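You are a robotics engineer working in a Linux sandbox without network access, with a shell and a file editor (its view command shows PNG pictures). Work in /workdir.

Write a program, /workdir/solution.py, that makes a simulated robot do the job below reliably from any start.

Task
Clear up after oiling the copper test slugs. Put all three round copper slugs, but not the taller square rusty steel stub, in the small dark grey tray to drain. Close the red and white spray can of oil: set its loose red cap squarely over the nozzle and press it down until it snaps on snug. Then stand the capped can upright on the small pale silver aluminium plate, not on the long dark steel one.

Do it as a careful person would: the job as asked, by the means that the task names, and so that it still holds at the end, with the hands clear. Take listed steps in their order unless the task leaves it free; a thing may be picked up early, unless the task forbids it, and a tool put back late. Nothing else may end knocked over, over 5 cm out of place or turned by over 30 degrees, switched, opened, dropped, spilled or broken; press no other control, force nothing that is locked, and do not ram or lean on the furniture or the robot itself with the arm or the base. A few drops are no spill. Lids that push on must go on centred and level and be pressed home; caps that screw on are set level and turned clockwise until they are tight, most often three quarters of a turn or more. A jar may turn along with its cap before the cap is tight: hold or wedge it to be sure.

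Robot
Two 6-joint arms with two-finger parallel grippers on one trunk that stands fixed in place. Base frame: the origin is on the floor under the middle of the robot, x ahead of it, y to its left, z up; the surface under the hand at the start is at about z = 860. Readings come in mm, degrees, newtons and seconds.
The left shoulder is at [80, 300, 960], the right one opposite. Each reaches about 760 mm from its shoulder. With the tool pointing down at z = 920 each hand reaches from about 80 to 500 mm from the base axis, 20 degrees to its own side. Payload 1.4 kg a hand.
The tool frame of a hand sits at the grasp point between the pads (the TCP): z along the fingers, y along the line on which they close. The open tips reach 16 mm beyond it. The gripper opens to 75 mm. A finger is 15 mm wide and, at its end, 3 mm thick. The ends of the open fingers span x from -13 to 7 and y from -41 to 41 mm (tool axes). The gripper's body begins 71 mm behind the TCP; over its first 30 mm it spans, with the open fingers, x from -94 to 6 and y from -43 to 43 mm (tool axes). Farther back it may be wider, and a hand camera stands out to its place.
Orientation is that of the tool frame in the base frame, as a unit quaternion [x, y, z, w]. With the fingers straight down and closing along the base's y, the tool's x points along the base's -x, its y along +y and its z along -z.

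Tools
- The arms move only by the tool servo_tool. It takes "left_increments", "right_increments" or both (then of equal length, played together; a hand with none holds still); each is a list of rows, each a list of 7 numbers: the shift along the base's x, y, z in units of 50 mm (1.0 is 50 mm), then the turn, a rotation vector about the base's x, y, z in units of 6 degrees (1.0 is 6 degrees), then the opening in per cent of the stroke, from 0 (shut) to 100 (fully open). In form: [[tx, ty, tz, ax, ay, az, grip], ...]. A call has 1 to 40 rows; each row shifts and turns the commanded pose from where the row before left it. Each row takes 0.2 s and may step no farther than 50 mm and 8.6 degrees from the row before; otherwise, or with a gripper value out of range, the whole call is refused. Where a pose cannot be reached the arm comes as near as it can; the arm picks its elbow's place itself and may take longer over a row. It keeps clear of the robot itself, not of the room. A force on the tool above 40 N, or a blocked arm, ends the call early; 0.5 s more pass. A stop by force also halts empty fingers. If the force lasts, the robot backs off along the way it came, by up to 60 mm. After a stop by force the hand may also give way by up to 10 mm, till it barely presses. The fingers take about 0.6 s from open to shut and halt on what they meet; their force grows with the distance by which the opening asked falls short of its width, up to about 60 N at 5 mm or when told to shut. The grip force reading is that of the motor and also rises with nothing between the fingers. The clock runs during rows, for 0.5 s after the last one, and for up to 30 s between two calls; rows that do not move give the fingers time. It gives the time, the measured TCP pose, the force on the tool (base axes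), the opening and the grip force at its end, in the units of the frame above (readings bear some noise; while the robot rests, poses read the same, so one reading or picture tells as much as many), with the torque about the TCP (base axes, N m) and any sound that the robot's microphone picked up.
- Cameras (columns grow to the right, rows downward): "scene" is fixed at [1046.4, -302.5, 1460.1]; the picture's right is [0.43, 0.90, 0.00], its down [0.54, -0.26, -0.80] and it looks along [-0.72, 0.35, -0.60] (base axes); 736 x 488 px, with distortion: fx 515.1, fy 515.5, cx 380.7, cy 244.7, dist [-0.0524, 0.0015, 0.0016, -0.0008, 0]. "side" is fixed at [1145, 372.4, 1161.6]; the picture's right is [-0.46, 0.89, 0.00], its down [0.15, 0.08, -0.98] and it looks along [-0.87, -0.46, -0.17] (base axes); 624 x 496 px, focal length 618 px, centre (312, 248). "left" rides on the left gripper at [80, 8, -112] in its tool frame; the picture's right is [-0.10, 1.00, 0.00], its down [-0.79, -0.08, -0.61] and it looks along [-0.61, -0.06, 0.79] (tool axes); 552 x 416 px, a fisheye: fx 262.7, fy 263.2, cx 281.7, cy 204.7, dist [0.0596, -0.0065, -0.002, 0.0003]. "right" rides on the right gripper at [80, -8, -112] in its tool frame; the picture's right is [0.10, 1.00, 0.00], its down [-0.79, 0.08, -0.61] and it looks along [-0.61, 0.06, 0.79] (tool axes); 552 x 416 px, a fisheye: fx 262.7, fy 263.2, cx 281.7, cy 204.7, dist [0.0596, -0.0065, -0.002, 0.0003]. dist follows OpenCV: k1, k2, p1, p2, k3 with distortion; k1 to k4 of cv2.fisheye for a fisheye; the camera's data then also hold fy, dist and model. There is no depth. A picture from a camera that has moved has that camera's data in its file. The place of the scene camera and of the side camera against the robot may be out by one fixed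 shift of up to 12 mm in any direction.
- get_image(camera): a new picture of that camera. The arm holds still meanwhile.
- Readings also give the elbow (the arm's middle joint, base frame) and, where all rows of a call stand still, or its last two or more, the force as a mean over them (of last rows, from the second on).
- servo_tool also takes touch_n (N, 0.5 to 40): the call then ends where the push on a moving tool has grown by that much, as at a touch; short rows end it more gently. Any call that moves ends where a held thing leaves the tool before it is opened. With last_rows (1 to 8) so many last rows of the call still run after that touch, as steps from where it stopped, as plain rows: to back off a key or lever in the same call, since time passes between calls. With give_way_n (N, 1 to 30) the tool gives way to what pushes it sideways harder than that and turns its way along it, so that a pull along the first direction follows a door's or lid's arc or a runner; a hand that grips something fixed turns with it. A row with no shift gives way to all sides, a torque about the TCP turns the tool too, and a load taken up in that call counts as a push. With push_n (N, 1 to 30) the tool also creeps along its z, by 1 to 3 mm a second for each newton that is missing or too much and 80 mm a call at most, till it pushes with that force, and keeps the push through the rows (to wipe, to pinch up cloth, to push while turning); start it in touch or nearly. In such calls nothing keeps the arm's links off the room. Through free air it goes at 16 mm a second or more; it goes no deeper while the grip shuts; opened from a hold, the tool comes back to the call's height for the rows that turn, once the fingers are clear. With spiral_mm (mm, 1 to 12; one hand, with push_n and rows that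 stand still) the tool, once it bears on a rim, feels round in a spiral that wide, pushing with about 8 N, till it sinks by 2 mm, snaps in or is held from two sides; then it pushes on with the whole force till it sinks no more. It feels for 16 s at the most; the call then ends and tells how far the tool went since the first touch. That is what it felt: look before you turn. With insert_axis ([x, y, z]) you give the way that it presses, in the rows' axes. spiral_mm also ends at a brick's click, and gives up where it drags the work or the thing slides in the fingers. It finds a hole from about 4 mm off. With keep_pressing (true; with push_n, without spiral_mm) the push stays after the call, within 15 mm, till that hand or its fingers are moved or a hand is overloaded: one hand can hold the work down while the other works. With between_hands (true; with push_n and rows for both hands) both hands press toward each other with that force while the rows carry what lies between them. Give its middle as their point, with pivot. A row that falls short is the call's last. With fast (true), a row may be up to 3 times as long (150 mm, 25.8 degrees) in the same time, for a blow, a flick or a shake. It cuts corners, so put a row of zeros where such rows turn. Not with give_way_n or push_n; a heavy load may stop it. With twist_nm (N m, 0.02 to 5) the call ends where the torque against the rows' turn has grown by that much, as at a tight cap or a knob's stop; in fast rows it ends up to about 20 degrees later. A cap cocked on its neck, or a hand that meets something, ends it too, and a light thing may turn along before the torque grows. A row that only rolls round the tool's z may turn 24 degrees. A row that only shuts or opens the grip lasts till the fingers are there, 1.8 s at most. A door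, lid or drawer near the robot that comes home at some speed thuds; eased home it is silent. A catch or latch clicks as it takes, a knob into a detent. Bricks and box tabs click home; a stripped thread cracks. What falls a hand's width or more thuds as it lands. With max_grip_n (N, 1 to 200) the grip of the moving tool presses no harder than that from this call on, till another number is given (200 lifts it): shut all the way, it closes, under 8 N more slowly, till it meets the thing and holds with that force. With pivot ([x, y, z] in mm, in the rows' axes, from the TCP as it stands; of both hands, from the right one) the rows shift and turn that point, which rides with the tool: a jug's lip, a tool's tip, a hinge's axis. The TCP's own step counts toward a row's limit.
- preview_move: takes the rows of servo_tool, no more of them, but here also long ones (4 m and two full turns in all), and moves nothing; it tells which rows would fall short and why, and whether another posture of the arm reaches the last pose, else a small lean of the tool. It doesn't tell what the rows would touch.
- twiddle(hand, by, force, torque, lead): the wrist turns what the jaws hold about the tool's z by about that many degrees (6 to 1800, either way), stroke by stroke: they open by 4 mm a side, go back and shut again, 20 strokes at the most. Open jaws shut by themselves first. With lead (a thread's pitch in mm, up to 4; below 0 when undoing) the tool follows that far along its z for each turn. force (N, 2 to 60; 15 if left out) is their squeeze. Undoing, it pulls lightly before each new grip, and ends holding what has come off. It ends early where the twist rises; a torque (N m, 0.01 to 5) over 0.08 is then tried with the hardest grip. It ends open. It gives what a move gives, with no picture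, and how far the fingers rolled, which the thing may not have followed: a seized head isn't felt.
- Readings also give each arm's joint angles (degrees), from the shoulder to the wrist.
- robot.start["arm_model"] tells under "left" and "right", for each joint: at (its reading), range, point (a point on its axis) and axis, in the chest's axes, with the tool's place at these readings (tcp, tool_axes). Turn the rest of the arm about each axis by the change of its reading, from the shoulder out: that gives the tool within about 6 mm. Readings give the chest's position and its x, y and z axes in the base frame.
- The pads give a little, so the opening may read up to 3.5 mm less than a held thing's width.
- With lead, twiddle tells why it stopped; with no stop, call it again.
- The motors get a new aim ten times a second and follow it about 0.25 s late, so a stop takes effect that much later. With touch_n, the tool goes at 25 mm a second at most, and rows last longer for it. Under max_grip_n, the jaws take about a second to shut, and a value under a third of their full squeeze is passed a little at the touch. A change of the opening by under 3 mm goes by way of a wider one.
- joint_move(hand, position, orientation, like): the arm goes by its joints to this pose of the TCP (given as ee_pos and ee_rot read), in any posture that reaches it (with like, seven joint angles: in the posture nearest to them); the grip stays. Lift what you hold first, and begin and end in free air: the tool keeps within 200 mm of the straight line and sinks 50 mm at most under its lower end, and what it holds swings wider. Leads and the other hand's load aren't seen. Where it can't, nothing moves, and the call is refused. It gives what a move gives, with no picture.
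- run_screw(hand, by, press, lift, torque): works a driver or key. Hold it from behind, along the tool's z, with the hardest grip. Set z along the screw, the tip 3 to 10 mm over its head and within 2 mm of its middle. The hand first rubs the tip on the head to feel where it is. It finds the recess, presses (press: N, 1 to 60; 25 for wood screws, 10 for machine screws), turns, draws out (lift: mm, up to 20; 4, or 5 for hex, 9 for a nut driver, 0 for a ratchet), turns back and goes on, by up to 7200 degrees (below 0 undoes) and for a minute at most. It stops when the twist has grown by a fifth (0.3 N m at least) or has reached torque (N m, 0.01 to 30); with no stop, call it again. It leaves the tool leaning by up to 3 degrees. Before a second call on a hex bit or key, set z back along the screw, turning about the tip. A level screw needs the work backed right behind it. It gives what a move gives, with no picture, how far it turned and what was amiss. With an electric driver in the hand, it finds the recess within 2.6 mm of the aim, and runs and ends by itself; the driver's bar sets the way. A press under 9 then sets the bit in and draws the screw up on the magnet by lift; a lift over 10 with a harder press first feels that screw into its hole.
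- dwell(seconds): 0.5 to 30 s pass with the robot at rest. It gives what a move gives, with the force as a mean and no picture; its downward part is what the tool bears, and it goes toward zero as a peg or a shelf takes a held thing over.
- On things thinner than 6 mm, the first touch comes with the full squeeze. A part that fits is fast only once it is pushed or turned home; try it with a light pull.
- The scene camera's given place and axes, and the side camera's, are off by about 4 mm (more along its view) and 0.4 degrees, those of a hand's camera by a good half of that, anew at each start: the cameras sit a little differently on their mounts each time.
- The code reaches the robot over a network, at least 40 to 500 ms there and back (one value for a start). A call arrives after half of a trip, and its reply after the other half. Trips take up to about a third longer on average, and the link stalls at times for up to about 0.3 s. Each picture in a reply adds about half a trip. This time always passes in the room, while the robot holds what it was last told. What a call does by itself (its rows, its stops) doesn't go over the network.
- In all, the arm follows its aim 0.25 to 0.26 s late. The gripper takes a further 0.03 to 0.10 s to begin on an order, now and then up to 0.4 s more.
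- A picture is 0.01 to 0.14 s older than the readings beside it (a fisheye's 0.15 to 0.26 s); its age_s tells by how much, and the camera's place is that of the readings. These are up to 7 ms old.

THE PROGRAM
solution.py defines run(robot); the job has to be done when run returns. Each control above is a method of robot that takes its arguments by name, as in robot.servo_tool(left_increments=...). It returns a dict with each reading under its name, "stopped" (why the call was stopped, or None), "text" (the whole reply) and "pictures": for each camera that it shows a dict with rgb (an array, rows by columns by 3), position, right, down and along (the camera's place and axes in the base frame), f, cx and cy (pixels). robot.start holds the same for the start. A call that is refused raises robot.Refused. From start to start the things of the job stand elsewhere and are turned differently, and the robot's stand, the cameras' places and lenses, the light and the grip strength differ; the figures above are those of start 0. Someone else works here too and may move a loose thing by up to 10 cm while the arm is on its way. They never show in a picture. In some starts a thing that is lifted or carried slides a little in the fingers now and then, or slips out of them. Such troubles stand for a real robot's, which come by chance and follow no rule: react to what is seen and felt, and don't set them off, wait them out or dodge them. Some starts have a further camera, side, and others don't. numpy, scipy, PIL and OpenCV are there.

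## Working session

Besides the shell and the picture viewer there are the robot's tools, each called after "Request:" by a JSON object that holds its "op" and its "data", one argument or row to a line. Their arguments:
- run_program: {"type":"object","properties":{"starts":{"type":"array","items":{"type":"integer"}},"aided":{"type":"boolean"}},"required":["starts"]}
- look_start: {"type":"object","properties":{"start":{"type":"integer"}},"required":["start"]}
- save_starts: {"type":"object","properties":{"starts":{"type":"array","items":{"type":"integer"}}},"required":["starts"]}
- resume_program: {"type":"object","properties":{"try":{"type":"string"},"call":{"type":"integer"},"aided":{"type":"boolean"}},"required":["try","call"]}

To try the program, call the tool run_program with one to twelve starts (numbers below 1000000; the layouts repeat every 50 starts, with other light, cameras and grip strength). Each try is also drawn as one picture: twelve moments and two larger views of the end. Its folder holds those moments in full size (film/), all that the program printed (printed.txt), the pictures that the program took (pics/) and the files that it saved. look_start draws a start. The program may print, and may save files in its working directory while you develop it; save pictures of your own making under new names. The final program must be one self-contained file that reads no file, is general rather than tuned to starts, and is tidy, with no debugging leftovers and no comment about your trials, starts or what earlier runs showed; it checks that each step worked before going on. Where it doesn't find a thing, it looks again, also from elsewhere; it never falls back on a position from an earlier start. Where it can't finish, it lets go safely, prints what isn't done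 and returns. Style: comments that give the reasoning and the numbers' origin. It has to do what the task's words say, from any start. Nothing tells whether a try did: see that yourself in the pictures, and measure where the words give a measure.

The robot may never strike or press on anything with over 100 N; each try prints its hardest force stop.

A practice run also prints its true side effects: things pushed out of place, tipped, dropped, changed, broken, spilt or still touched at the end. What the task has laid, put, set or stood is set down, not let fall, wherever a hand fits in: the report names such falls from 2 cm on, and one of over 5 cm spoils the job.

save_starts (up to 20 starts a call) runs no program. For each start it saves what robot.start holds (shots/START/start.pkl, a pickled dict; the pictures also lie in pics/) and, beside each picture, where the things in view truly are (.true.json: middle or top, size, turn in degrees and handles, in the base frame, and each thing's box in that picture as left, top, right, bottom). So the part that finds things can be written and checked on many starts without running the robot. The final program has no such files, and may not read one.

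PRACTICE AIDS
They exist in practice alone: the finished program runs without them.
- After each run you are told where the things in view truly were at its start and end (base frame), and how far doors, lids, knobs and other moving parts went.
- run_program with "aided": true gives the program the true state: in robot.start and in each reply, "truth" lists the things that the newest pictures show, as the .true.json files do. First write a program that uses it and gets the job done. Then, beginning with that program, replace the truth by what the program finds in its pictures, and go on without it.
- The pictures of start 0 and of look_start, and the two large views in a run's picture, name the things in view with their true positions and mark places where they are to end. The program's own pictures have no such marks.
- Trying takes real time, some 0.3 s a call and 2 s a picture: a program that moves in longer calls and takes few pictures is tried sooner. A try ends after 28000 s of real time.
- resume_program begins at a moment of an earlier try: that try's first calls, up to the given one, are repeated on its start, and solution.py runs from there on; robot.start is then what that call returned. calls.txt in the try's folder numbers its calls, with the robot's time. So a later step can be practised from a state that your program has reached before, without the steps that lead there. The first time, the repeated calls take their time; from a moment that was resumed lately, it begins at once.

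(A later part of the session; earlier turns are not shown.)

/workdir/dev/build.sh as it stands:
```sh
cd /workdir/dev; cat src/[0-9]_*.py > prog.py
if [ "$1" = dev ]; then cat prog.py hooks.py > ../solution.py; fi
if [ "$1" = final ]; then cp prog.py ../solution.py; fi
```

```bash
cd /workdir/dev; cat src/4_scene.py
```

```text
# ---------------------------------------------------------------- what is where

WORK_LOW, WORK_HIGH = np.array([280.0, -500.0]), np.array([830.0, 480.0])  # what a hand can reach
FOUND, SURE = 0.27, 0.5  # likeness from which a thing counts as seen, and as needing no search
STANDING = np.array([1, 1, 0, 0, 0, 1.0])  # a thing on the bench can only slide and turn


def resting_poses(shape, fallen):
    """The ways in which a thing can rest with its middle over the origin."""
    if shape.radius is None:
        yaws = np.arange(0, 90, 15) if shape is STUB else np.arange(0, 180, 7.5)
        return about(Z, yaws)
    lying = shift(shape.radius * Z) @ about(Y, 90) @ shift(-shape.half[2] * Z)
    yaws = np.arange(0, 180 if shape in (TALL_SLUG, SMALL_SLUG) else 360, 15)
    return [np.eye(4), *(about(Z, yaws) @ lying if fallen else [])]


class Scene:
    """Estimates of the hands, the fixed cameras and the things, with their joint covariance."""

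    def __init__(self, robot):
        self.robot, self.random = robot, np.random.default_rng(0)
        self.arms = [Arm(robot, "left"), Arm(robot, "right")]
        self.cameras = {name: Body(name, camera_pose(picture))
                        for name, picture in robot.start["pictures"].items()
                        if name not in ("left", "right")}
        self.slugs = [Thing("tall slug", TALL_SLUG), Thing("first small slug", SMALL_SLUG),
                      Thing("second small slug", SMALL_SLUG)]
        self.cap, self.can, self.stub = Thing("cap", CAP), Thing("can", CAN), Thing("stub", STUB)
        self.tray, self.plate = Thing("tray", TRAY), Thing("plate", PLATE)
        # The most striking come first, so that they mask the others in a search.
        self.things = [self.can, self.cap, *self.slugs, self.tray, self.stub, self.plate]
        bodies = [*self.arms, *self.cameras.values(), *self.things]
        self.slot = {body.name: slice(6 * i, 6 * i + 6) for i, body in enumerate(bodies)}
        self.covariance = np.zeros((6 * len(bodies),) * 2)
        # The errors that the task states for the hands and for the fixed cameras.
        for arm in self.arms:
            self.loosen(arm, [5, 5, 5, 3, 3, 3])
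        for camera in self.cameras.values():
            self.loosen(camera, [6, 6, 6, 0.35, 0.35, 0.35])
        # The cap leaves the jaws only 4 mm a side, so a hand camera's sideways error counts.
        for arm in self.arms:
            view = View(robot.start["pictures"][arm.name], arm, arm.mount)
            arm.mount = shift(-view.finger_offset(arm) * Y) @ arm.mount

    def loosen(self, body, spread, anew=False):
        slot = self.slot[body.name]
        if anew:
            self.covariance[slot, :] = self.covariance[:, slot] = 0
        self.covariance[slot, slot] += np.diag(np.square(spread))

    def known(self):
        return [thing for thing in self.things if thing.known]

    def standing(self):
        return [thing for thing in self.known() if thing.holder is None]

    def floor(self, point):
        """The height of what a thing rests on at a point."""
        for support, height in ((self.tray, TRAY_FLOOR), (self.plate, PLATE.height)):
            if support.known and support.covers(point, 0):
                return BENCH + height
        return BENCH

    # ---- taking and fitting pictures

    def picture(self, name):
        picture = self.robot.get_image(camera=name)["pictures"][name]
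        if name in self.cameras:
            return View(picture, self.cameras[name], np.eye(4))
        arm = next(arm for arm in self.arms if arm.name == name)
        # The reading's error changes with the posture: by about 10 mm and 1.5 degrees
        # across the bench, and a little with any move or load.
        step = difference(arm.seen_from, arm.reading)
        way = min(norm(step[:3]) + 4 * norm(step[3:]), 400)
        self.loosen(arm, np.repeat([0.7 + way / 50, 0.25 + way / 350], 3))
        arm.seen_from = arm.reading
        return View(picture, arm, arm.mount)

    def shade(self, view):
        view.depths = {}
        for thing in self.known():
            if thing is not self.plate:
                view.shade(thing.name, *thing.spheres())
        for arm in self.arms:
            own = view.body is arm
            spheres = [arm.finger_spheres(arm.pose, arm.opening), arm.other_spheres(arm.pose, not own)]
            points, radii = (np.concatenate(part) for part in zip(*spheres))
            view.shade(arm.name, points, radii + (0 if own else 5))

    def align(self, view):
        """Bring a picture within a pixel or two, by trying poses as its covariance allows."""
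        slot = self.slot[view.body.name]
        spread, best = self.covariance[slot, slot] + np.diag([2, 2, 2, 0.03, 0.03, 0.03]), np.zeros(6)
        outlines = []
        self.shade(view)
        for thing in self.standing():
            depth = view.depth_without(thing)
            for outline in view.outlines(thing, 40):
                seen = view.visible(outline.points, view.project(outline.points), depth)
                if seen.any():
                    outlines.append(outline._replace(points=outline.points[seen],
                                                     normals=outline.normals[seen]))
        for scale, blur in ((1.5, 3), (0.5, 2), (0.2, 1)):
            steps = best + scale * self.random.multivariate_normal(np.zeros(6), spread, 1000)
            steps[0] = best
            poses = moved(view.body.pose, steps) @ view.mount
            scores = -0.5 * np.sum(steps @ inv(spread) * steps, 1)
            for outline in outlines:
                scores += view.edge_strength(outline, view.project(outline.points, poses), blur).sum(1)
            best = steps[np.argmax(scores)]
        view.body.pose = moved(view.body.pose, best)
        return best

    def fit(self, views, total):
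        """An iterated Kalman update from the edges in the pictures.

        total is the step by which the estimates have left their priors already.
        """
        bodies = [*self.arms, *self.cameras.values(), *self.known()]
        things = [thing for thing in self.known() if not thing.doubted]
        size = len(self.covariance)
        for reach in (6, 4, 3, 2, 2):
            rows, misses, groups = [np.zeros((0, size))], [np.zeros(0)], []
            for view, thing in itertools.product(views, things):
                for points, gains, offsets in view.find_edges(thing, reach):
                    row = np.zeros((len(points), size))
                    for body, sign in ((thing, 1), (thing.holder, 1), (view.body, -1)):
                        if body is not None:
                            lever = np.radians(np.cross(points - place(body.pose), gains))
                            row[:, self.slot[body.name]] += sign * np.hstack([gains, lever])
                    groups += [len(rows)] * len(points)
                    rows.append(row)
                    misses.append(offsets)
            rows, misses = np.vstack(rows), np.concatenate(misses)
            # Blur and shading move a whole outline in or out by about 0.4 pixel: one more
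            # unknown for each outline.
            members = np.equal.outer(groups, np.unique(groups)).astype(float)
            rows = np.hstack([rows, members])
            prior = np.zeros((rows.shape[1],) * 2)
            prior[:size, :size] = self.covariance
            prior[size:, size:] = 0.4 ** 2 * np.eye(members.shape[1])
            done = np.r_[total, np.zeros(members.shape[1])]
            step = np.zeros(len(done))
            for _ in range(5):
                # Neighbouring points err alike, so each counts as if good to 1.3 pixels only;
                # points far off the rest count less still.
                weights = 1 / (1 + ((misses - rows @ step) / (reach / 3)) ** 2) / 1.3 ** 2
                posterior = prior @ inv(np.eye(len(done)) + (rows.T * weights) @ rows @ prior)
                step = posterior @ (rows.T * weights) @ (misses + rows @ done) - done
            for body in bodies:
                body.pose = moved(body.pose, step[self.slot[body.name]])
            total = total + step[:size]
        posterior = posterior[:size, :size]
        self.covariance = (posterior + posterior.T) / 2

    # ---- searching

    def likeness(self, thing, views, depths, offsets, blur):
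        """A match from 0 to 1 over all views, marked down where little of the thing shows."""
        sums = np.zeros((2, len(offsets)))
        for view, depth in zip(views, depths):
            match, shown = view.likeness(thing, offsets, blur + (view.body in self.arms), depth)
            sums += [match * shown, shown]
        return sums[0] / np.maximum(sums[1] + 0.05, 0.6), sums[1]

    def check(self, thing, views):
        depths = [view.depth_without(thing) for view in views]
        match, shown = self.likeness(thing, views, depths, np.zeros((1, 3)), 1)
        return match[0], shown[0]

    def search(self, thing, views, low, high, fallen=False):
        """The best match for the thing with its middle between two corners: (likeness, pose)."""
        depths = [view.depth_without(thing) for view in views]
        others = [other for other in self.standing() if other not in (thing, self.plate)]
        spacing = 6 if thing in (self.tray, self.plate) else 4
        low, high = np.maximum(low, WORK_LOW), np.minimum(high, WORK_HIGH)
        spots = grid(np.arange(low[0], high[0], spacing), np.arange(low[1], high[1], spacing), [BENCH])
        # Skip the places that are taken, and those where no view shows the thing's colour.
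        for other in others:
            spots = spots[other.distance(spots + 15 * Z) > min(thing.shape.half[:2]) - 6]
        look = thing.shape.parts[0][0]
        marks = spots + min(thing.shape.half[2], 20) * Z
        fits = np.zeros(len(spots), bool)
        for view in views:
            colour = cv2.dilate(view.colours["red" if look == "label" else look],
                                np.ones((5, 5) if look != "label" else (25, 25)))
            pixels = view.project(marks)
            fits |= view.inside(pixels) & (sample(colour, pixels) > 0.5)
        spots = spots[fits]
        # An outline hardly changes within a tile, so it is worked out once and shifted.
        tile = 70 if any(view.body in self.arms for view in views) else 160
        tiles = (spots[:, 0] // tile * 100 + spots[:, 1] // tile)
        candidates = []
        for key in np.unique(tiles):
            group = spots[tiles == key]
            middle = group.mean(0)
            for rest in resting_poses(thing.shape, fallen):
                trial = thing.at(shift(middle) @ rest)
                matches = self.likeness(trial, views, depths, group - middle, 2)[0]
                candidates.append((matches.max(), shift(group[np.argmax(matches)]) @ rest))
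        best = (0.0, None)
        offsets = grid(np.linspace(-1, 1, 9), np.linspace(-1, 1, 9), [0]) * spacing
        for _, pose in sorted(candidates, key=lambda candidate: -candidate[0])[:6]:
            if thing.shape.radius:
                pose = shift((self.floor(place(pose)) - BENCH) * Z) @ pose
            round_and_upright = thing.shape.radius and tilt_of(pose) < 45
            for yaw in [0] if round_and_upright else [-5, -2.5, 0, 2.5, 5]:
                trial = thing.at(moved(pose, [0, 0, 0, 0, 0, yaw]))
                matches = self.likeness(trial, views, depths, offsets, 1)[0]
                if matches.max() > best[0]:
                    best = (matches.max(), shift(offsets[np.argmax(matches)]) @ trial.pose)
        return best

    def search_hand(self, thing, views):
        """The best match for a held thing that may have slid or turned between the pads."""
        depths = [view.depth_without(thing) for view in views]
        hand, slides = thing.holder.pose, np.arange(-30, 31, 1.5)
        offsets = grid(slides, [0], slides) @ hand[:3, :3].T
        best = (0.0, None)
        for angle in np.arange(-30, 31, 5):
            trial = thing.at(hand @ about(Y, angle) @ thing.local)
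            # The farther it is supposed to have gone, the better the match has to be.
            matches = (self.likeness(trial, views, depths, offsets, 1)[0]
                       * (1 - 0.01 * norm(offsets, axis=1) - 0.005 * abs(angle)))
            if matches.max() > best[0]:
                best = (matches.max(), shift(offsets[np.argmax(matches)]) @ trial.pose)
        return best

    def recognise(self, thing, views, everywhere, least=FOUND):
        """Check that a thing is where it was, or else find it again."""
        match, shown = self.check(thing, views) if thing.known else (0.0, 1.0)
        if match > SURE or shown < 0.5:  # of a hidden thing there is nothing new to learn
            thing.doubted = thing.doubted and match <= SURE
            return
        if thing.holder:
            better, pose = self.search_hand(thing, views)
        elif thing.known and not (everywhere and match < FOUND):
            # Someone may have moved it by 100 mm.
            better, pose = self.search(thing, views, thing.middle[:2] - 120, thing.middle[:2] + 120)
        else:
            better, pose = self.search(thing, views, WORK_LOW, WORK_HIGH, fallen=thing.known)
        thing.doubted = max(match, better) < least
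        if better > max(least, match + 0.12):
            if thing.holder:
                thing.pose = pose
                self.loosen(thing, [4] * 6, anew=True)
            else:
                self.put(thing, pose, 10)
            for view in views:
                self.shade(view)

    def update(self, views, everywhere):
        total = np.zeros(len(self.covariance))
        for view in views:
            total[self.slot[view.body.name]] = self.align(view)
        for view in views:
            self.shade(view)
        for thing in self.things if everywhere else self.known():
            self.recognise(thing, views, everywhere)
        self.fit(views, total)

    def look(self, arm):
        """Correct the estimates from the scene camera and from this hand's camera."""
        for thing in self.known():  # a held thing may slide, and any other be nudged
            self.loosen(thing, [1.5] * 6 if thing.holder else 0.3 * STANDING)
        self.update([self.picture("scene"), self.picture(arm.name)], False)

    def survey(self):
        """Look for everything, everywhere, with every camera."""
        views = [self.picture(name) for name in ("scene", *{*self.cameras} - {"scene"}, "left", "right")]
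        if not self.known():
            # The coloured things are plain in one picture, and bring the others into register.
            self.shade(views[0])
            for thing in (self.can, self.cap, *self.slugs):
                self.recognise(thing, views[:1], True, least=SURE)
        for _ in range(2):
            self.update(views, True)

    # ---- taking hold and letting go

    def put(self, thing, pose, spread):
        """Take a thing as resting at a pose, and forget where it was."""
        thing.holder, thing.doubted = None, False
        thing.pose = pose
        self.loosen(thing, STANDING * [spread, spread, 0, 0, 0, 5], anew=True)

    def attach(self, thing, arm):
        """The closed jaws have centred the thing between them."""
        across = arm.pose[:3, 1]
        pose = shift((place(arm.pose) - thing.middle) @ across * across) @ thing.pose
        thing.holder, arm.held = arm, thing
        thing.pose = pose
        self.loosen(thing, [1.5] * 6, anew=True)

    def detach(self, arm):
        """The thing has come to rest straight below where it was held."""
        thing, arm.held = arm.held, None
        middle = [*thing.middle[:2], self.floor(thing.middle) + thing.rest_height]
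        self.put(thing, shift(middle) @ thing.levelling @ shift(-thing.middle) @ thing.pose, 3)
```

```bash
cd /workdir/dev; cat src/5_planner.py
```

```text
# ---------------------------------------------------------------- planning

# How each thing is held: the TCP's height over its foot, the leans to choose from (best first)
# and the point from which the hand comes in (ahead, left, up).  The finger tips end 17 mm below
# the TCP.  Beyond 55 degrees the hand camera would touch the bench; under 65 degrees the
# gripper's body would touch the top of the can.
Style = namedtuple("Style", "height leans approach")
LOW_LEANS, HIGH_LEANS = [30, 38, 20, 45, 50, 55], [70, 65, 75, 80]
STYLES = {SMALL_SLUG: Style(24, LOW_LEANS, [-15, 0, 40]),
          TALL_SLUG: Style(46, [38, 30, 45, 52, 22, 60], [-15, 0, 45]),
          CAP: Style(27, LOW_LEANS, [-15, 0, 52]),
          CAN: Style(100, HIGH_LEANS, [-70, 0, 15]), CAPPED_CAN: Style(105, HIGH_LEANS, [-70, 0, 15])}
PICK_SPARE, RELEASE_SPARE = 7.0, 4.5  # room between each open jaw and the thing
AMPLE_GAP, IMPOSSIBLE = 18.0, -1000.0
HARDEST_PUSH = 20.0  # the cap snaps at about 12 N; at 24 N the arm lags so far that it stops
LIFT = 25.0
EASY, DETOUR_COST = 10.0, 12.0

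# Where a thing may go: points under its middle, a bonus for each, the point from which it
# comes in (ahead, left, up), what it is put on, and the hardest downward push needed there.
Goals = namedtuple("Goals", "points bonus hover support push")
Move = namedtuple("Move", "score arm thing grasp relay")


def offset(poses, way):
    """The tool poses shifted by a way that is given along their heading, leftward and upward."""
    return shift(about(Z, heading_of(poses))[..., :3, :3] @ np.asarray(way, float)) @ poses


def approach(poses, thing):
    """Where the open hand comes from to a grasp, and where it withdraws to."""
    return offset(poses, STYLES[thing.shape].approach)


def jaw_opening(thing, spare):
    return min(2 * thing.shape.radius + 2 * spare, FULL_OPENING)


class Planner:
    def __init__(self, scene):
        self.scene = scene
        self.free_ground = None

    def mark_ground(self):
        """Between the things of the job, and before them as far as the nearest one stands,
        there is bench for certain and no other clutter."""
        scene = self.scene
        points = np.array([thing.middle[:2] for thing in scene.standing() if thing is not scene.stub])
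        near = [[points[:, 0].min(), y] for y in (points[:, 1].min(), points[:, 1].max())]
        self.free_ground = cv2.convexHull(np.float32([*points, *near]))

    def depth_in_ground(self, point):
        return cv2.pointPolygonTest(self.free_ground, (float(point[0]), float(point[1])), True)

    def gaps(self, arm, poses, opening, own=None, support=None, load=np.zeros((0, 3))):
        """For each pose, the least room that the arm has, with a load of points in the tool frame.

        The fingers are placed by sight; the rest of the arm is 5 mm less sure.
        """
        gaps = arm.slack(poses)
        reachable = gaps > 0
        poses = poses[reachable]
        fingers, finger_radii = arm.finger_spheres(poses, opening)
        fingers = np.concatenate([fingers, apply(poses, load)], -2)
        finger_radii = np.r_[finger_radii, np.zeros(len(load))]
        others, other_radii = arm.other_spheres(poses)
        room = [(others[..., 2] - BENCH - other_radii).min(-1) - 5]
        for thing in self.scene.standing():
            if thing is not own:
                room.append((thing.distance(others) - other_radii).min(-1) - 5)
                if thing is not support:
                    room.append((thing.distance(fingers) - finger_radii).min(-1))
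        gaps[reachable] = np.minimum(gaps[reachable], np.min(room, 0))
        return gaps

    def rate(self, arm, thing, holds, goals, spare=RELEASE_SPARE, headings=None):
        """For each hold and goal point: the score and the tool pose of the best heading.

        A hold is the tool's pose from the point under the thing's middle, at heading 0.
        """
        points = np.reshape(goals.points, (-1, 1, 3))
        radial = bearing(points - arm.base)
        if headings is None:
            headings = radial + [-45, -30, -18, -8, 0, 8, 18, 30, 45]
        poses = shift(points) @ about(Z, headings + 0 * radial) @ holds[:, None, None]
        gaps = np.minimum(arm.slack(offset(poses, goals.hover)), arm.slack(arm.pushing(poses, -goals.push)))
        for stage in (poses, approach(poses, thing)):
            good = gaps > 0
            gaps[good] = np.minimum(gaps[good], self.gaps(
                arm, stage[good], jaw_opening(thing, spare), thing, goals.support))
        # Other things being equal, the wrist is best straight.
        scores = np.minimum(gaps, AMPLE_GAP) - 0.05 * np.abs((headings - radial + 180) % 360 - 180)
        scores = np.where(gaps > 0, scores, IMPOSSIBLE)
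        best = np.argmax(scores, -1)[..., None]
        return (np.take_along_axis(scores, best, -1)[..., 0],
                np.take_along_axis(poses, best[..., None, None], 2)[:, :, 0])

    # ---- where things may go

    def room_for(self, thing, points):
        reach = norm(thing.shape.half[1:]) if thing.lying else thing.shape.radius
        return np.min([other.distance(points + 2 * Z) - reach
                       for other in self.scene.standing() if other is not thing], 0)

    def tray_spots(self, slug):
        """Spots in the tray, each with a bonus for the room that it leaves for the later slugs."""
        scene = self.scene
        spots = grid(np.linspace(-52, 52, 13), np.linspace(-32, 32, 8), [TRAY_FLOOR])
        points = apply(scene.tray.pose, spots)
        room = self.room_for(slug, points)
        points, room = points[room > 4], room[room > 4]
        # It arrives 20 mm above the wall.
        goals = Goals(points, 0.5 * np.minimum(room, 12), [-12, 0, TRAY.height + 18], None, 3)
        later = [other for other in scene.slugs
                 if other is not slug and not scene.tray.covers(other.middle, 0)]
        if not later or not len(points):
            return goals
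        # The tall slug is held above the others' tops and needs the least room: it comes last.
        eases = [self.ease(other, slug, goals) for other in later[::-1]]
        ease = eases[0]
        if len(later) == 2:
            ease = np.minimum(ease, np.minimum(eases[1][:, :, None], eases[1][:, None, :]).max(0))
        return goals._replace(bonus=goals.bonus + 1.5 * (np.clip(ease.max(0), -15, 14) - 14))

    def ease(self, slug, earlier, goals):
        """[b, a]: the room for putting a slug on spot b once the earlier one stands on spot a."""
        style, points, eases = STYLES[slug.shape], goals.points, []
        for arm in self.scene.arms:
            scores, poses = self.rate(arm, slug, tool_pose(style.height * Z, 0, style.leans[1::2]), goals)
            best = np.argmax(scores, 0), np.arange(len(points))
            fingers, radii = arm.finger_spheres(poses[best], jaw_opening(slug, RELEASE_SPARE))
            gaps = (earlier.shape.distance(fingers[:, None] - points[:, None]) - radii).min(-1)
            eases.append(np.minimum(gaps, scores[best][:, None]))
        # A slug is set down to within about 5 mm, which is counted double here.
        apart = norm(points - points[:, None], axis=2) - slug.shape.radius - earlier.shape.radius
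        return np.minimum(np.max(eases, 0), 2 * apart - 4)

    def can_top(self, cap):
        # It arrives 14 mm above the nozzle.
        can = self.scene.can
        return Goals(np.array([place(can.pose) + CAP_SEAT * Z]), 0,
                     [0, 0, CAN.height - CAP_SEAT + 14], can, HARDEST_PUSH)

    def plate_spots(self, can):
        offsets = grid([-20, 0, 20], [-6, 0, 6], [0])
        points = apply(self.scene.plate.pose, offsets + PLATE.height * Z)
        return Goals(points, -0.5 * norm(offsets, axis=1), [0, 0, 21], self.scene.plate, 3)

    def bench_spots(self, thing, spacing=20):
        points = grid(*(np.arange(a, b, spacing) for a, b in zip(WORK_LOW, WORK_HIGH)), [BENCH])
        depths = np.array([self.depth_in_ground(point) for point in points])
        usable = (depths > 0) & (self.room_for(thing, points) > 15) & ~self.scene.tray.covers(points, 0)
        return Goals(points[usable], 0.1 * np.minimum(depths[usable], 30), [0, 0, LIFT], None, 3)

    # ---- choosing grasps and ways

    def direct_move(self, thing, goals, arms=None):
        """The best grasp with which one hand takes a thing to one of the goals."""
        style, best = STYLES[thing.shape], Move(IMPOSSIBLE, None, thing, None, None)
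        height, headings = style.height, None
        if thing.lying:  # the jaws go across its axis
            height, headings = 22, bearing(thing.pose[:3, 2]) + np.array([0, 180])
        holds = tool_pose(height * Z, 0, style.leans)
        here = Goals(thing.middle - thing.rest_height * Z, 0, LIFT * Z, None, 0)
        for arm in arms or self.scene.arms:
            picks, grasps = self.rate(arm, thing, holds, here, PICK_SPARE, headings)
            usable = picks[:, 0] > IMPOSSIBLE
            if not usable.any() or not len(goals.points):
                continue
            places, poses = self.rate(arm, thing, holds[usable], goals)
            # The tightest place counts most; the sum breaks ties.
            scores = (np.minimum(picks[usable], places) + 0.3 * (picks[usable] + places)
                      - 0.6 * np.flatnonzero(usable)[:, None] + goals.bonus)
            for hold in np.argsort(-scores.max(1))[:3]:
                point = np.argmax(scores[hold])
                if scores[hold, point] > max(best.score, IMPOSSIBLE / 2):
                    grasp, end = grasps[usable][hold, 0], offset(poses[hold, point], goals.hover)
                    cost = self.route(arm, shift(LIFT * Z) @ grasp, end, thing, inv(grasp) @ thing.pose)[0]
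                    score = scores[hold, point] - min(cost / 60, 100)
                    best = max(best, Move(score, arm, thing, grasp, None), key=lambda move: move.score)
        return best

    def by_way_of_bench(self, thing, onward):
        """The best move of a thing to a spot on the bench; onward() rates what can follow then."""
        best, spots, start = Move(IMPOSSIBLE, None, thing, None, None), self.bench_spots(thing, 45), thing.pose
        for point, bonus in zip(spots.points, spots.bonus):
            goal = spots._replace(points=point[None], bonus=0)
            thing.pose = shift((point - thing.middle) * [1, 1, 0]) @ start
            score = onward() + bonus
            thing.pose = start
            if score > max(best.score, IMPOSSIBLE / 2):
                move = self.direct_move(thing, goal)
                if min(move.score + bonus, score) > best.score:
                    best = move._replace(score=min(move.score + bonus, score), relay=goal)
        return best._replace(score=best.score - DETOUR_COST)

    def next_move(self, things, find_goals):
        """Move the easiest of the things.  If none is easy, see whether it helps to hand one
        over to the other arm by way of the bench, or to take the can out of the way."""
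        def best(moves):
            return max(moves, key=lambda move: move.score - 4 * (move.thing.shape is TALL_SLUG))

        goals = {thing: find_goals(thing) for thing in things}
        move = best(self.direct_move(thing, goals[thing]) for thing in things)
        if move.score < EASY:
            move = best([move] + [self.by_way_of_bench(thing, lambda: self.direct_move(thing, goals[thing]).score)
                                  for thing in things])
        return move

    def hold_of(self, arm):
        """The hold under which what the arm holds would rest flat."""
        thing = arm.held
        hold = shift(thing.rest_height * Z) @ thing.levelling @ shift(-thing.middle) @ arm.pose
        return about(Z, -heading_of(hold)) @ hold

    def placing(self, arm, goals):
        """The best goal point for what the arm holds, and the tool pose there; or None."""
        scores, poses = (part[0] for part in self.rate(arm, arm.held, self.hold_of(arm)[None], goals))
        scores = scores + goals.bonus - 0.03 * norm(place(poses) - place(arm.pose), axis=1)
        if scores.size and scores.max() > IMPOSSIBLE / 2:
            return goals.points[np.argmax(scores)], poses[np.argmax(scores)]
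        return None

    def route(self, arm, start, goal, thing=None, hold=None):
        """The cost and the waypoints of the best way to a goal: up, across and down.

        An arm reaches less far higher up, so it may draw back as it rises.  A thing that is
        carried stays low and over the bench, in case it slips; an empty hand keeps well clear.
        """
        ample, climb, opening, load = 35, 0.5, arm.opening, np.zeros((0, 3))
        if thing:
            ample, climb, opening = 16, 3.0, 2 * thing.shape.radius
            load = apply(hold, thing.shape.skin[::5])
        low, routes = min(start[2, 3], goal[2, 3]), []
        aside = np.cross(place(goal) - place(start), Z)
        aside /= norm(aside) + 1e-9
        for height, slope, detour in itertools.product(np.arange(low, 1140, 20), (0, 0.4, 0.8, 1.2),
                                                       (0, -70, 70, -140, 140)):
            rises = [max(height - pose[2, 3], 0) for pose in (start, goal)]
            ends = [offset(pose, [-slope * rise, 0, rise]) for pose, rise in zip((start, goal), rises)]
            via = shift(detour * aside) @ moved(ends[0], difference(*ends) / 2)
            cost = climb * (height - low) + abs(detour) + 0.3 * slope * sum(rises)
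            if detour and (thing or height < 1000):
                cost += 10 * max(-self.depth_in_ground(place(via)), 0)
            routes.append((cost, [start, ends[0], via, ends[1], goal]))
        best = (np.inf, None, None)
        for cost, waypoints in sorted(routes, key=lambda route: route[0]):
            if cost >= best[0]:
                break
            steps = [difference(a, b) for a, b in zip(waypoints, waypoints[1:])]
            shares = [np.linspace(0, 1, int(norm(step) / 15) + 1, endpoint=False) for step in steps]
            poses = np.concatenate([moved(pose, np.outer(share, step))
                                    for pose, step, share in zip(waypoints, steps, shares)] + [[goal]])
            gaps = self.gaps(arm, poses, opening, own=thing, load=load)
            # The ends may be tight already; that is no fault of the way.
            wanted = np.minimum.reduce([np.full(len(poses), ample)] + [
                gaps[i] + 0.2 * norm(place(poses) - place(poses[i]), axis=1) for i in (0, -1)])
            cost += np.sum(np.maximum(wanted - gaps, 0) ** 2) * 60 / ample
            cost += 5000 * (gaps.min() < min(gaps[0], gaps[-1], 4) - 1)
            if cost < best[0]:
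                best = (cost, waypoints[1:], gaps)
        return best
```

```bash
cd /workdir/dev; cat src/6_job.py; cat hooks.py
```

```text
# ---------------------------------------------------------------- the job


class Replan(Setback):
    """A thing has been moved; the estimates are up to date, but the plan is not."""


class Job:
    def __init__(self, robot):
        self.scene = Scene(robot)
        self.planner = Planner(self.scene)
        self.arms = self.scene.arms

    # ---- getting about

    def travel(self, arm, goal):
        waypoints = self.planner.route(arm, arm.target, goal, arm.held, arm.held and arm.held.local)[1]
        arm.go(waypoints, speed=170 if arm.held else 300)

    def rest(self, arm):
        if norm(place(arm.target) - place(arm.rest)) > 40:
            self.travel(arm, arm.rest)

    def begin(self):
        """The hands may start round or beside a thing: straight up, then back and up."""
        for arm in self.arms:
            raised = shift(70 * Z) @ arm.pose
            back = tool_pose([arm.rest[0, 3] - 20, raised[1, 3], 1060], 0, 25)
            arm.go([raised], speed=120)
            arm.go([back, arm.rest], speed=300)

    def survey(self):
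        """Find every thing; for one that is missing, look again from elsewhere."""
        for arm in self.arms:
            self.rest(arm)
        self.scene.survey()
        for point, heading, lean in (([400, 130, 1120], -5, 35), ([430, 400, 1120], -55, 35)):
            if not self.missing():
                return
            for arm in self.arms:
                arm.go([tool_pose(np.multiply(point, [1, arm.side, 1]), heading * arm.side, lean)], speed=300)
                self.scene.survey()
                arm.go([arm.rest], speed=300)

    def missing(self):
        return [thing for thing in self.scene.things if not thing.known or thing.doubted]

    def look(self, arm, *needed):
        self.scene.look(arm)
        for thing in needed:
            if thing and thing.doubted:
                raise Setback(f"the {thing.name} is not to be seen where it was")

    def settle(self, arm, aim, needed, tolerance, tries=3):
        """Go to aim() and look, until the hand is there to within the tolerance, level."""
        for _ in range(tries):
            arm.go([aim()], speed=80)
            arm.centre()
            before = place(aim())
            self.look(arm, *needed)
            if norm(place(aim()) - before) > 20:
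                raise Replan("something has been moved")
            if norm((place(aim()) - place(arm.pose))[:2]) < tolerance:
                return

    # ---- picking up and setting down

    def pick(self, move):
        arm, thing = move.arm, move.thing
        for other in self.arms:
            if other is not arm:
                self.rest(other)
        # The grasp follows the thing as the estimate of its place improves.
        planned_at = thing.middle

        def grasp():
            return shift(thing.middle - planned_at) @ move.grasp

        arm.set_opening(jaw_opening(thing, PICK_SPARE))
        self.travel(arm, approach(grasp(), thing))
        self.look(arm, thing)
        if norm(thing.middle - planned_at) > 15:
            raise Replan(f"the {thing.name} has been moved")
        self.settle(arm, lambda: approach(grasp(), thing), [thing], 2.0, tries=2)
        self.settle(arm, grasp, [thing], 3.0, tries=2)
        arm.set_opening(0)
        if abs(arm.opening - 2 * thing.shape.radius) > 5:
            width = arm.opening
            arm.set_opening(jaw_opening(thing, PICK_SPARE))
            arm.go([approach(arm.target, thing)], speed=80)
            raise Setback(f"the jaws closed to {width:.0f} mm, not on the {thing.name}")
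        self.scene.attach(thing, arm)
        arm.go([arm.target], push=thing.shape.weight, rest=0)
        arm.go([shift(LIFT * Z) @ arm.target], speed=80)
        self.look(arm, thing)

    def carry(self, arm, find_goals):
        """Bring what the arm holds over a goal; returns the goal point and the hand's heading."""
        thing = arm.held
        for _ in range(4):
            goals = find_goals(thing)
            placing = self.planner.placing(arm, goals)
            if placing is None:
                raise Setback(f"the {thing.name} can't be put in its place with this hold")
            point, pose = placing
            step = difference(arm.target, offset(pose, goals.hover))
            if norm(step[:3]) < 20 and norm(step[3:]) < 12:
                return point, heading_of(pose), goals.hover
            self.travel(arm, offset(pose, goals.hover))
            self.look(arm, thing, goals.support)
        raise Setback(f"the place for the {thing.name} keeps changing")

    def set_down(self, arm, point, heading, hover):
        thing = arm.held

        def aim(way):
            return offset(shift(point) @ about(Z, heading) @ self.planner.hold_of(arm), way)

        arm.go([aim(hover)], speed=80)
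        arm.go([aim([0, 0, min(hover[2], 35)]), aim(12 * Z)], speed=60)
        arm.centre(1.5)
        # The height is unsure by some millimetres, so the thing is felt down: the push turns
        # from bearing its weight to 2.5 N downward, and then to nothing.
        arm.go([aim(0 * Z)], speed=40)
        arm.go([arm.target], push=-2.5, rest=2)
        arm.go([arm.target], push=0)
        self.scene.detach(arm)
        self.let_go(arm, thing)

    def let_go(self, arm, thing):
        arm.set_opening(jaw_opening(thing, RELEASE_SPARE))
        arm.go([approach(arm.target, thing)], speed=80)
        self.look(arm, thing)

    def press_cap(self, arm, heading):
        scene, cap, can = self.scene, self.scene.cap, self.scene.can

        def aim(height):
            return (shift(place(can.pose) + (CAP_SEAT + height) * Z) @ about(Z, heading)
                    @ self.planner.hold_of(arm))

        hover = self.planner.can_top(cap).hover[2]
        for _ in range(4):
            self.settle(arm, lambda: aim(hover), [cap, can], 2.0)
            # Here the rim is round the nozzle and the top of the dome, but still free.
            self.settle(arm, lambda: aim(14), [cap, can], 1.2, tries=4)
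            arm.sounds = []
            arm.go([aim(0)], push=-3, speed=25)
            for push in np.arange(6, HARDEST_PUSH + 1, 2):
                arm.go([arm.target], push=-push, rest=0)
                if any("snap" in sound for sound in arm.sounds):
                    break
            arm.go([arm.target], push=0)
            if any("snap" in sound for sound in arm.sounds):
                scene.things.remove(cap)
                can.shape, arm.held = CAPPED_CAN, None
                arm.set_opening(FULL_OPENING)
                arm.go([approach(arm.target, cap)], speed=80)
                return self.look(arm, can)
            print("The cap did not snap on; lifting it to try again.")
            arm.go([aim(hover)], speed=60)
            self.look(arm, cap, can)
        raise Setback("the cap does not snap on")

    def transfer(self, things, find_goals):
        """Move whichever of the things is easiest one step on its way."""
        move = self.planner.next_move(things, find_goals)
        if move.score < IMPOSSIBLE / 2:
            raise Setback(f"no hand has a clear way to move the {things[0].name}")
        self.pick(move)
        point, heading, hover = self.carry(move.arm, (lambda _: move.relay) if move.relay else find_goals)
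        if move.thing is self.scene.cap and not move.relay:
            self.press_cap(move.arm, heading)
        else:
            self.set_down(move.arm, point, heading, hover)

    def recover(self):
        """Leave both hands empty and open."""
        for arm in self.arms:
            thing = arm.held
            if thing and arm.opening > 2 * thing.shape.radius - 6:
                arm.go([arm.target], push=thing.shape.weight)
                self.set_down(arm, *self.carry(arm, self.planner.bench_spots))
            elif thing:
                self.scene.detach(arm)
                thing.doubted = True
                arm.go([shift(30 * Z) @ arm.target], push=0, speed=80)
            if arm.opening < 20:
                arm.set_opening(50)

    # ---- the steps in their order

    def steps_left(self):
        """(what is not done, the things to move for it, where they go)."""
        scene, planner, steps = self.scene, self.planner, []

        def rests_on(thing, support, margin):
            return (thing.known and support.known and not thing.doubted and not thing.holder
                    and support.covers(thing.middle, margin))

        slugs = [slug for slug in scene.slugs if not rests_on(slug, scene.tray, 10)]
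        if slugs:
            steps.append((f"{len(slugs)} of the slugs not in the tray", slugs, planner.tray_spots))
        if scene.cap in scene.things:
            steps.append(("the cap not on the can", [scene.cap], planner.can_top))
        if not rests_on(scene.can, scene.plate, 30) or scene.can.lying:
            steps.append(("the can not on the aluminium plate", [scene.can], planner.plate_spots))
        return steps

    def work(self):
        setbacks, surveyed = 0, False
        while setbacks < 8:
            try:
                if not surveyed:
                    self.recover()
                    self.survey()
                    if self.missing():
                        raise Setback("not found: " + ", ".join(t.name for t in self.missing()))
                    if self.planner.free_ground is None:
                        self.planner.mark_ground()
                    if not self.steps_left():
                        return
                self.transfer(*self.steps_left()[0][1:])
                surveyed = bool(self.steps_left())
            except Setback as setback:
                print(f"Setback: {setback}.")
                setbacks += 1
                surveyed = isinstance(setback, Replan) and not any(arm.held for arm in self.arms)


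def run(robot):
    job = Job(robot)
    job.begin()
    job.work()
    left = [step[0] for step in job.steps_left()]
    print("Not done: " + "; ".join(left) + "." if left else "All done.")


# ================= development hooks (not part of the final program)
import pickle, time, sys, traceback
np.set_printoptions(precision=1, suppress=True, linewidth=200)
_N={'can':'penetrating oil can','cap':'lid','tall slug':'tall copper slug','tray':'offcut tray','stub':'rusty steel stub','plate':'aluminium coupon'}
_T={}; _LOG=open('log.txt','w'); _K=[0]; _CALLS=[]; _CLOCK=[0]
def _log(*a): print(*a,file=_LOG,flush=True)
class _Spy:
    def __init__(s,r): s.r=r; s.start=r.start; s.Refused=r.Refused; s.note(r.start)
    def note(s,g):
        for t in g.get('truth',[]) or []: _T[t['name']]=t
        _CLOCK[0]=g.get('clock',_CLOCK[0]); return g
    def get_image(s,camera): g=s.note(s.r.get_image(camera=camera)); _CALLS.append(('image',camera,g)); return g
    def servo_tool(s,**k): g=s.note(s.r.servo_tool(**k)); _CALLS.append(('servo',k,g)); return g
def _err(t):
    ns=[_N[t.name]] if t.name in _N else ['medium copper slug','short copper slug']
    es=[t.middle-[0,0,7*(t.shape is CAPPED_CAN)]-_T[n]['centre'] for n in ns if n in _T]
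    return min(es,key=norm) if es else np.zeros(3)
def _overlay(view,sc):
    im=view.rgb.copy()
    for t in sc.known():
        dp=view.depth_without(t)
        for o in view.outlines(t,60):
            uv=view.project(o.points)
            for p,v in zip(uv,view.visible(o.points,uv,dp)): cv2.circle(im,tuple(np.round(p.clip(-999,9999)*16).astype(int).tolist()),11,(0,255,0) if v else (0,0,255),-1,cv2.LINE_AA,4)
    return im
_upd=Scene.update
def _update(sc,views,everywhere):
    t0=time.process_time(); before={t:t.middle for t in sc.known()}; _upd(sc,views,everywhere); _K[0]+=1
    E={t:_err(t) for t in sc.known()}; mid=np.median([e for e in E.values()],0)*[1,1,0] if E else 0
    for v in views: sc.shade(v)
    _log('  L%d c%d t%.0f'%(_K[0],len(_CALLS),_CLOCK[0]),' '.join('%s%s:%.2f%s%s'%(t.name[:3],'?'*bool(t.doubted)+'*'*bool(t.holder),sc.check(t,views)[0],str((E[t]-mid).round(0).astype(int).tolist()).replace(' ','') if norm(E[t]-mid)>2.5 else '','>>%.0f'%norm(t.middle-before[t]) if t in before and norm(t.middle-before[t])>6 else '') for t in sc.known()),'%.1fs'%(time.process_time()-t0))
    for v in views:
        if v.body in sc.arms and not everywhere:
            a=v.body; _log('      at',place(a.pose),'lag',difference(a.target,a.pose),'err',difference(a.reading,a.pose),('held %s tilt %.1f'%(apply(inv(a.pose),a.held.middle[None])[0],tilt_of(a.held.pose))) if a.held else '')
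    ims=[_overlay(v,sc) for v in views]; h=max(i.shape[0] for i in ims)
    cv2.imwrite('L%03d.jpg'%_K[0],np.hstack([np.pad(i,((0,h-i.shape[0]),(0,0),(0,0))) for i in ims])[...,::-1])
Scene.update=_update
def _wrap(cls,name,fmt):
    f=getattr(cls,name)
    def g(*a,**k):
        t0=time.process_time(); r=f(*a,**k); _log(name,fmt(r,*a,**k),'%.1fs'%(time.process_time()-t0)); return r
    setattr(cls,name,g)
_wrap(Planner,'next_move',lambda m,*a:'%s %s score %.0f lean %.0f head %.0f relay %s'%(m.thing.name,m.arm.name,m.score,180-tilt_of(m.grasp),heading_of(m.grasp),m.relay and m.relay.points) if m.arm else 'NONE')
_wrap(Arm,'set_opening',lambda r,a,w,**k:'%s %.0f -> %.1f force %.0f'%(a.name,w,a.opening,a.reply[a.name+'_finger_force']))
_note=Arm.note
def _n(a,reply):
    _note(a,reply)
    if reply.get('heard') or reply['stopped']: _log('  !! c%d'%len(_CALLS),reply.get('heard'),reply['stopped'],'push %.1f'%a.push,'opening',a.opening)
Arm.note=_n
_print=print
def print(*a,**k):
    _print(*a,**k)
    if 'file' not in k: _print('PRINT',*a,file=_LOG,flush=True)
_run=run
def run(robot):
    spy=_Spy(robot)
    try: _run(spy)
    except Exception: _log(traceback.format_exc()); raise
    finally:
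        _log('END t%.0f'%_CLOCK[0],{n:(t['centre'],t.get('tilt')) for n,t in _T.items() if 'slug' in n or n in _N.values()})
        pickle.dump((robot.start,_CALLS),open('calls.pkl','wb'))
```

```bash
cd /workdir/dev; export OMP_NUM_THREADS=1 OPENBLAS_NUM_THREADS=1; sh build.sh dev; diff -q <(cat prog.py hooks.py) ../solution.py; ls ../runs
```

```text
003_start0
004_start0
005_start0
008_start0
008_start2
009_start0
010_start0
010_start2
```

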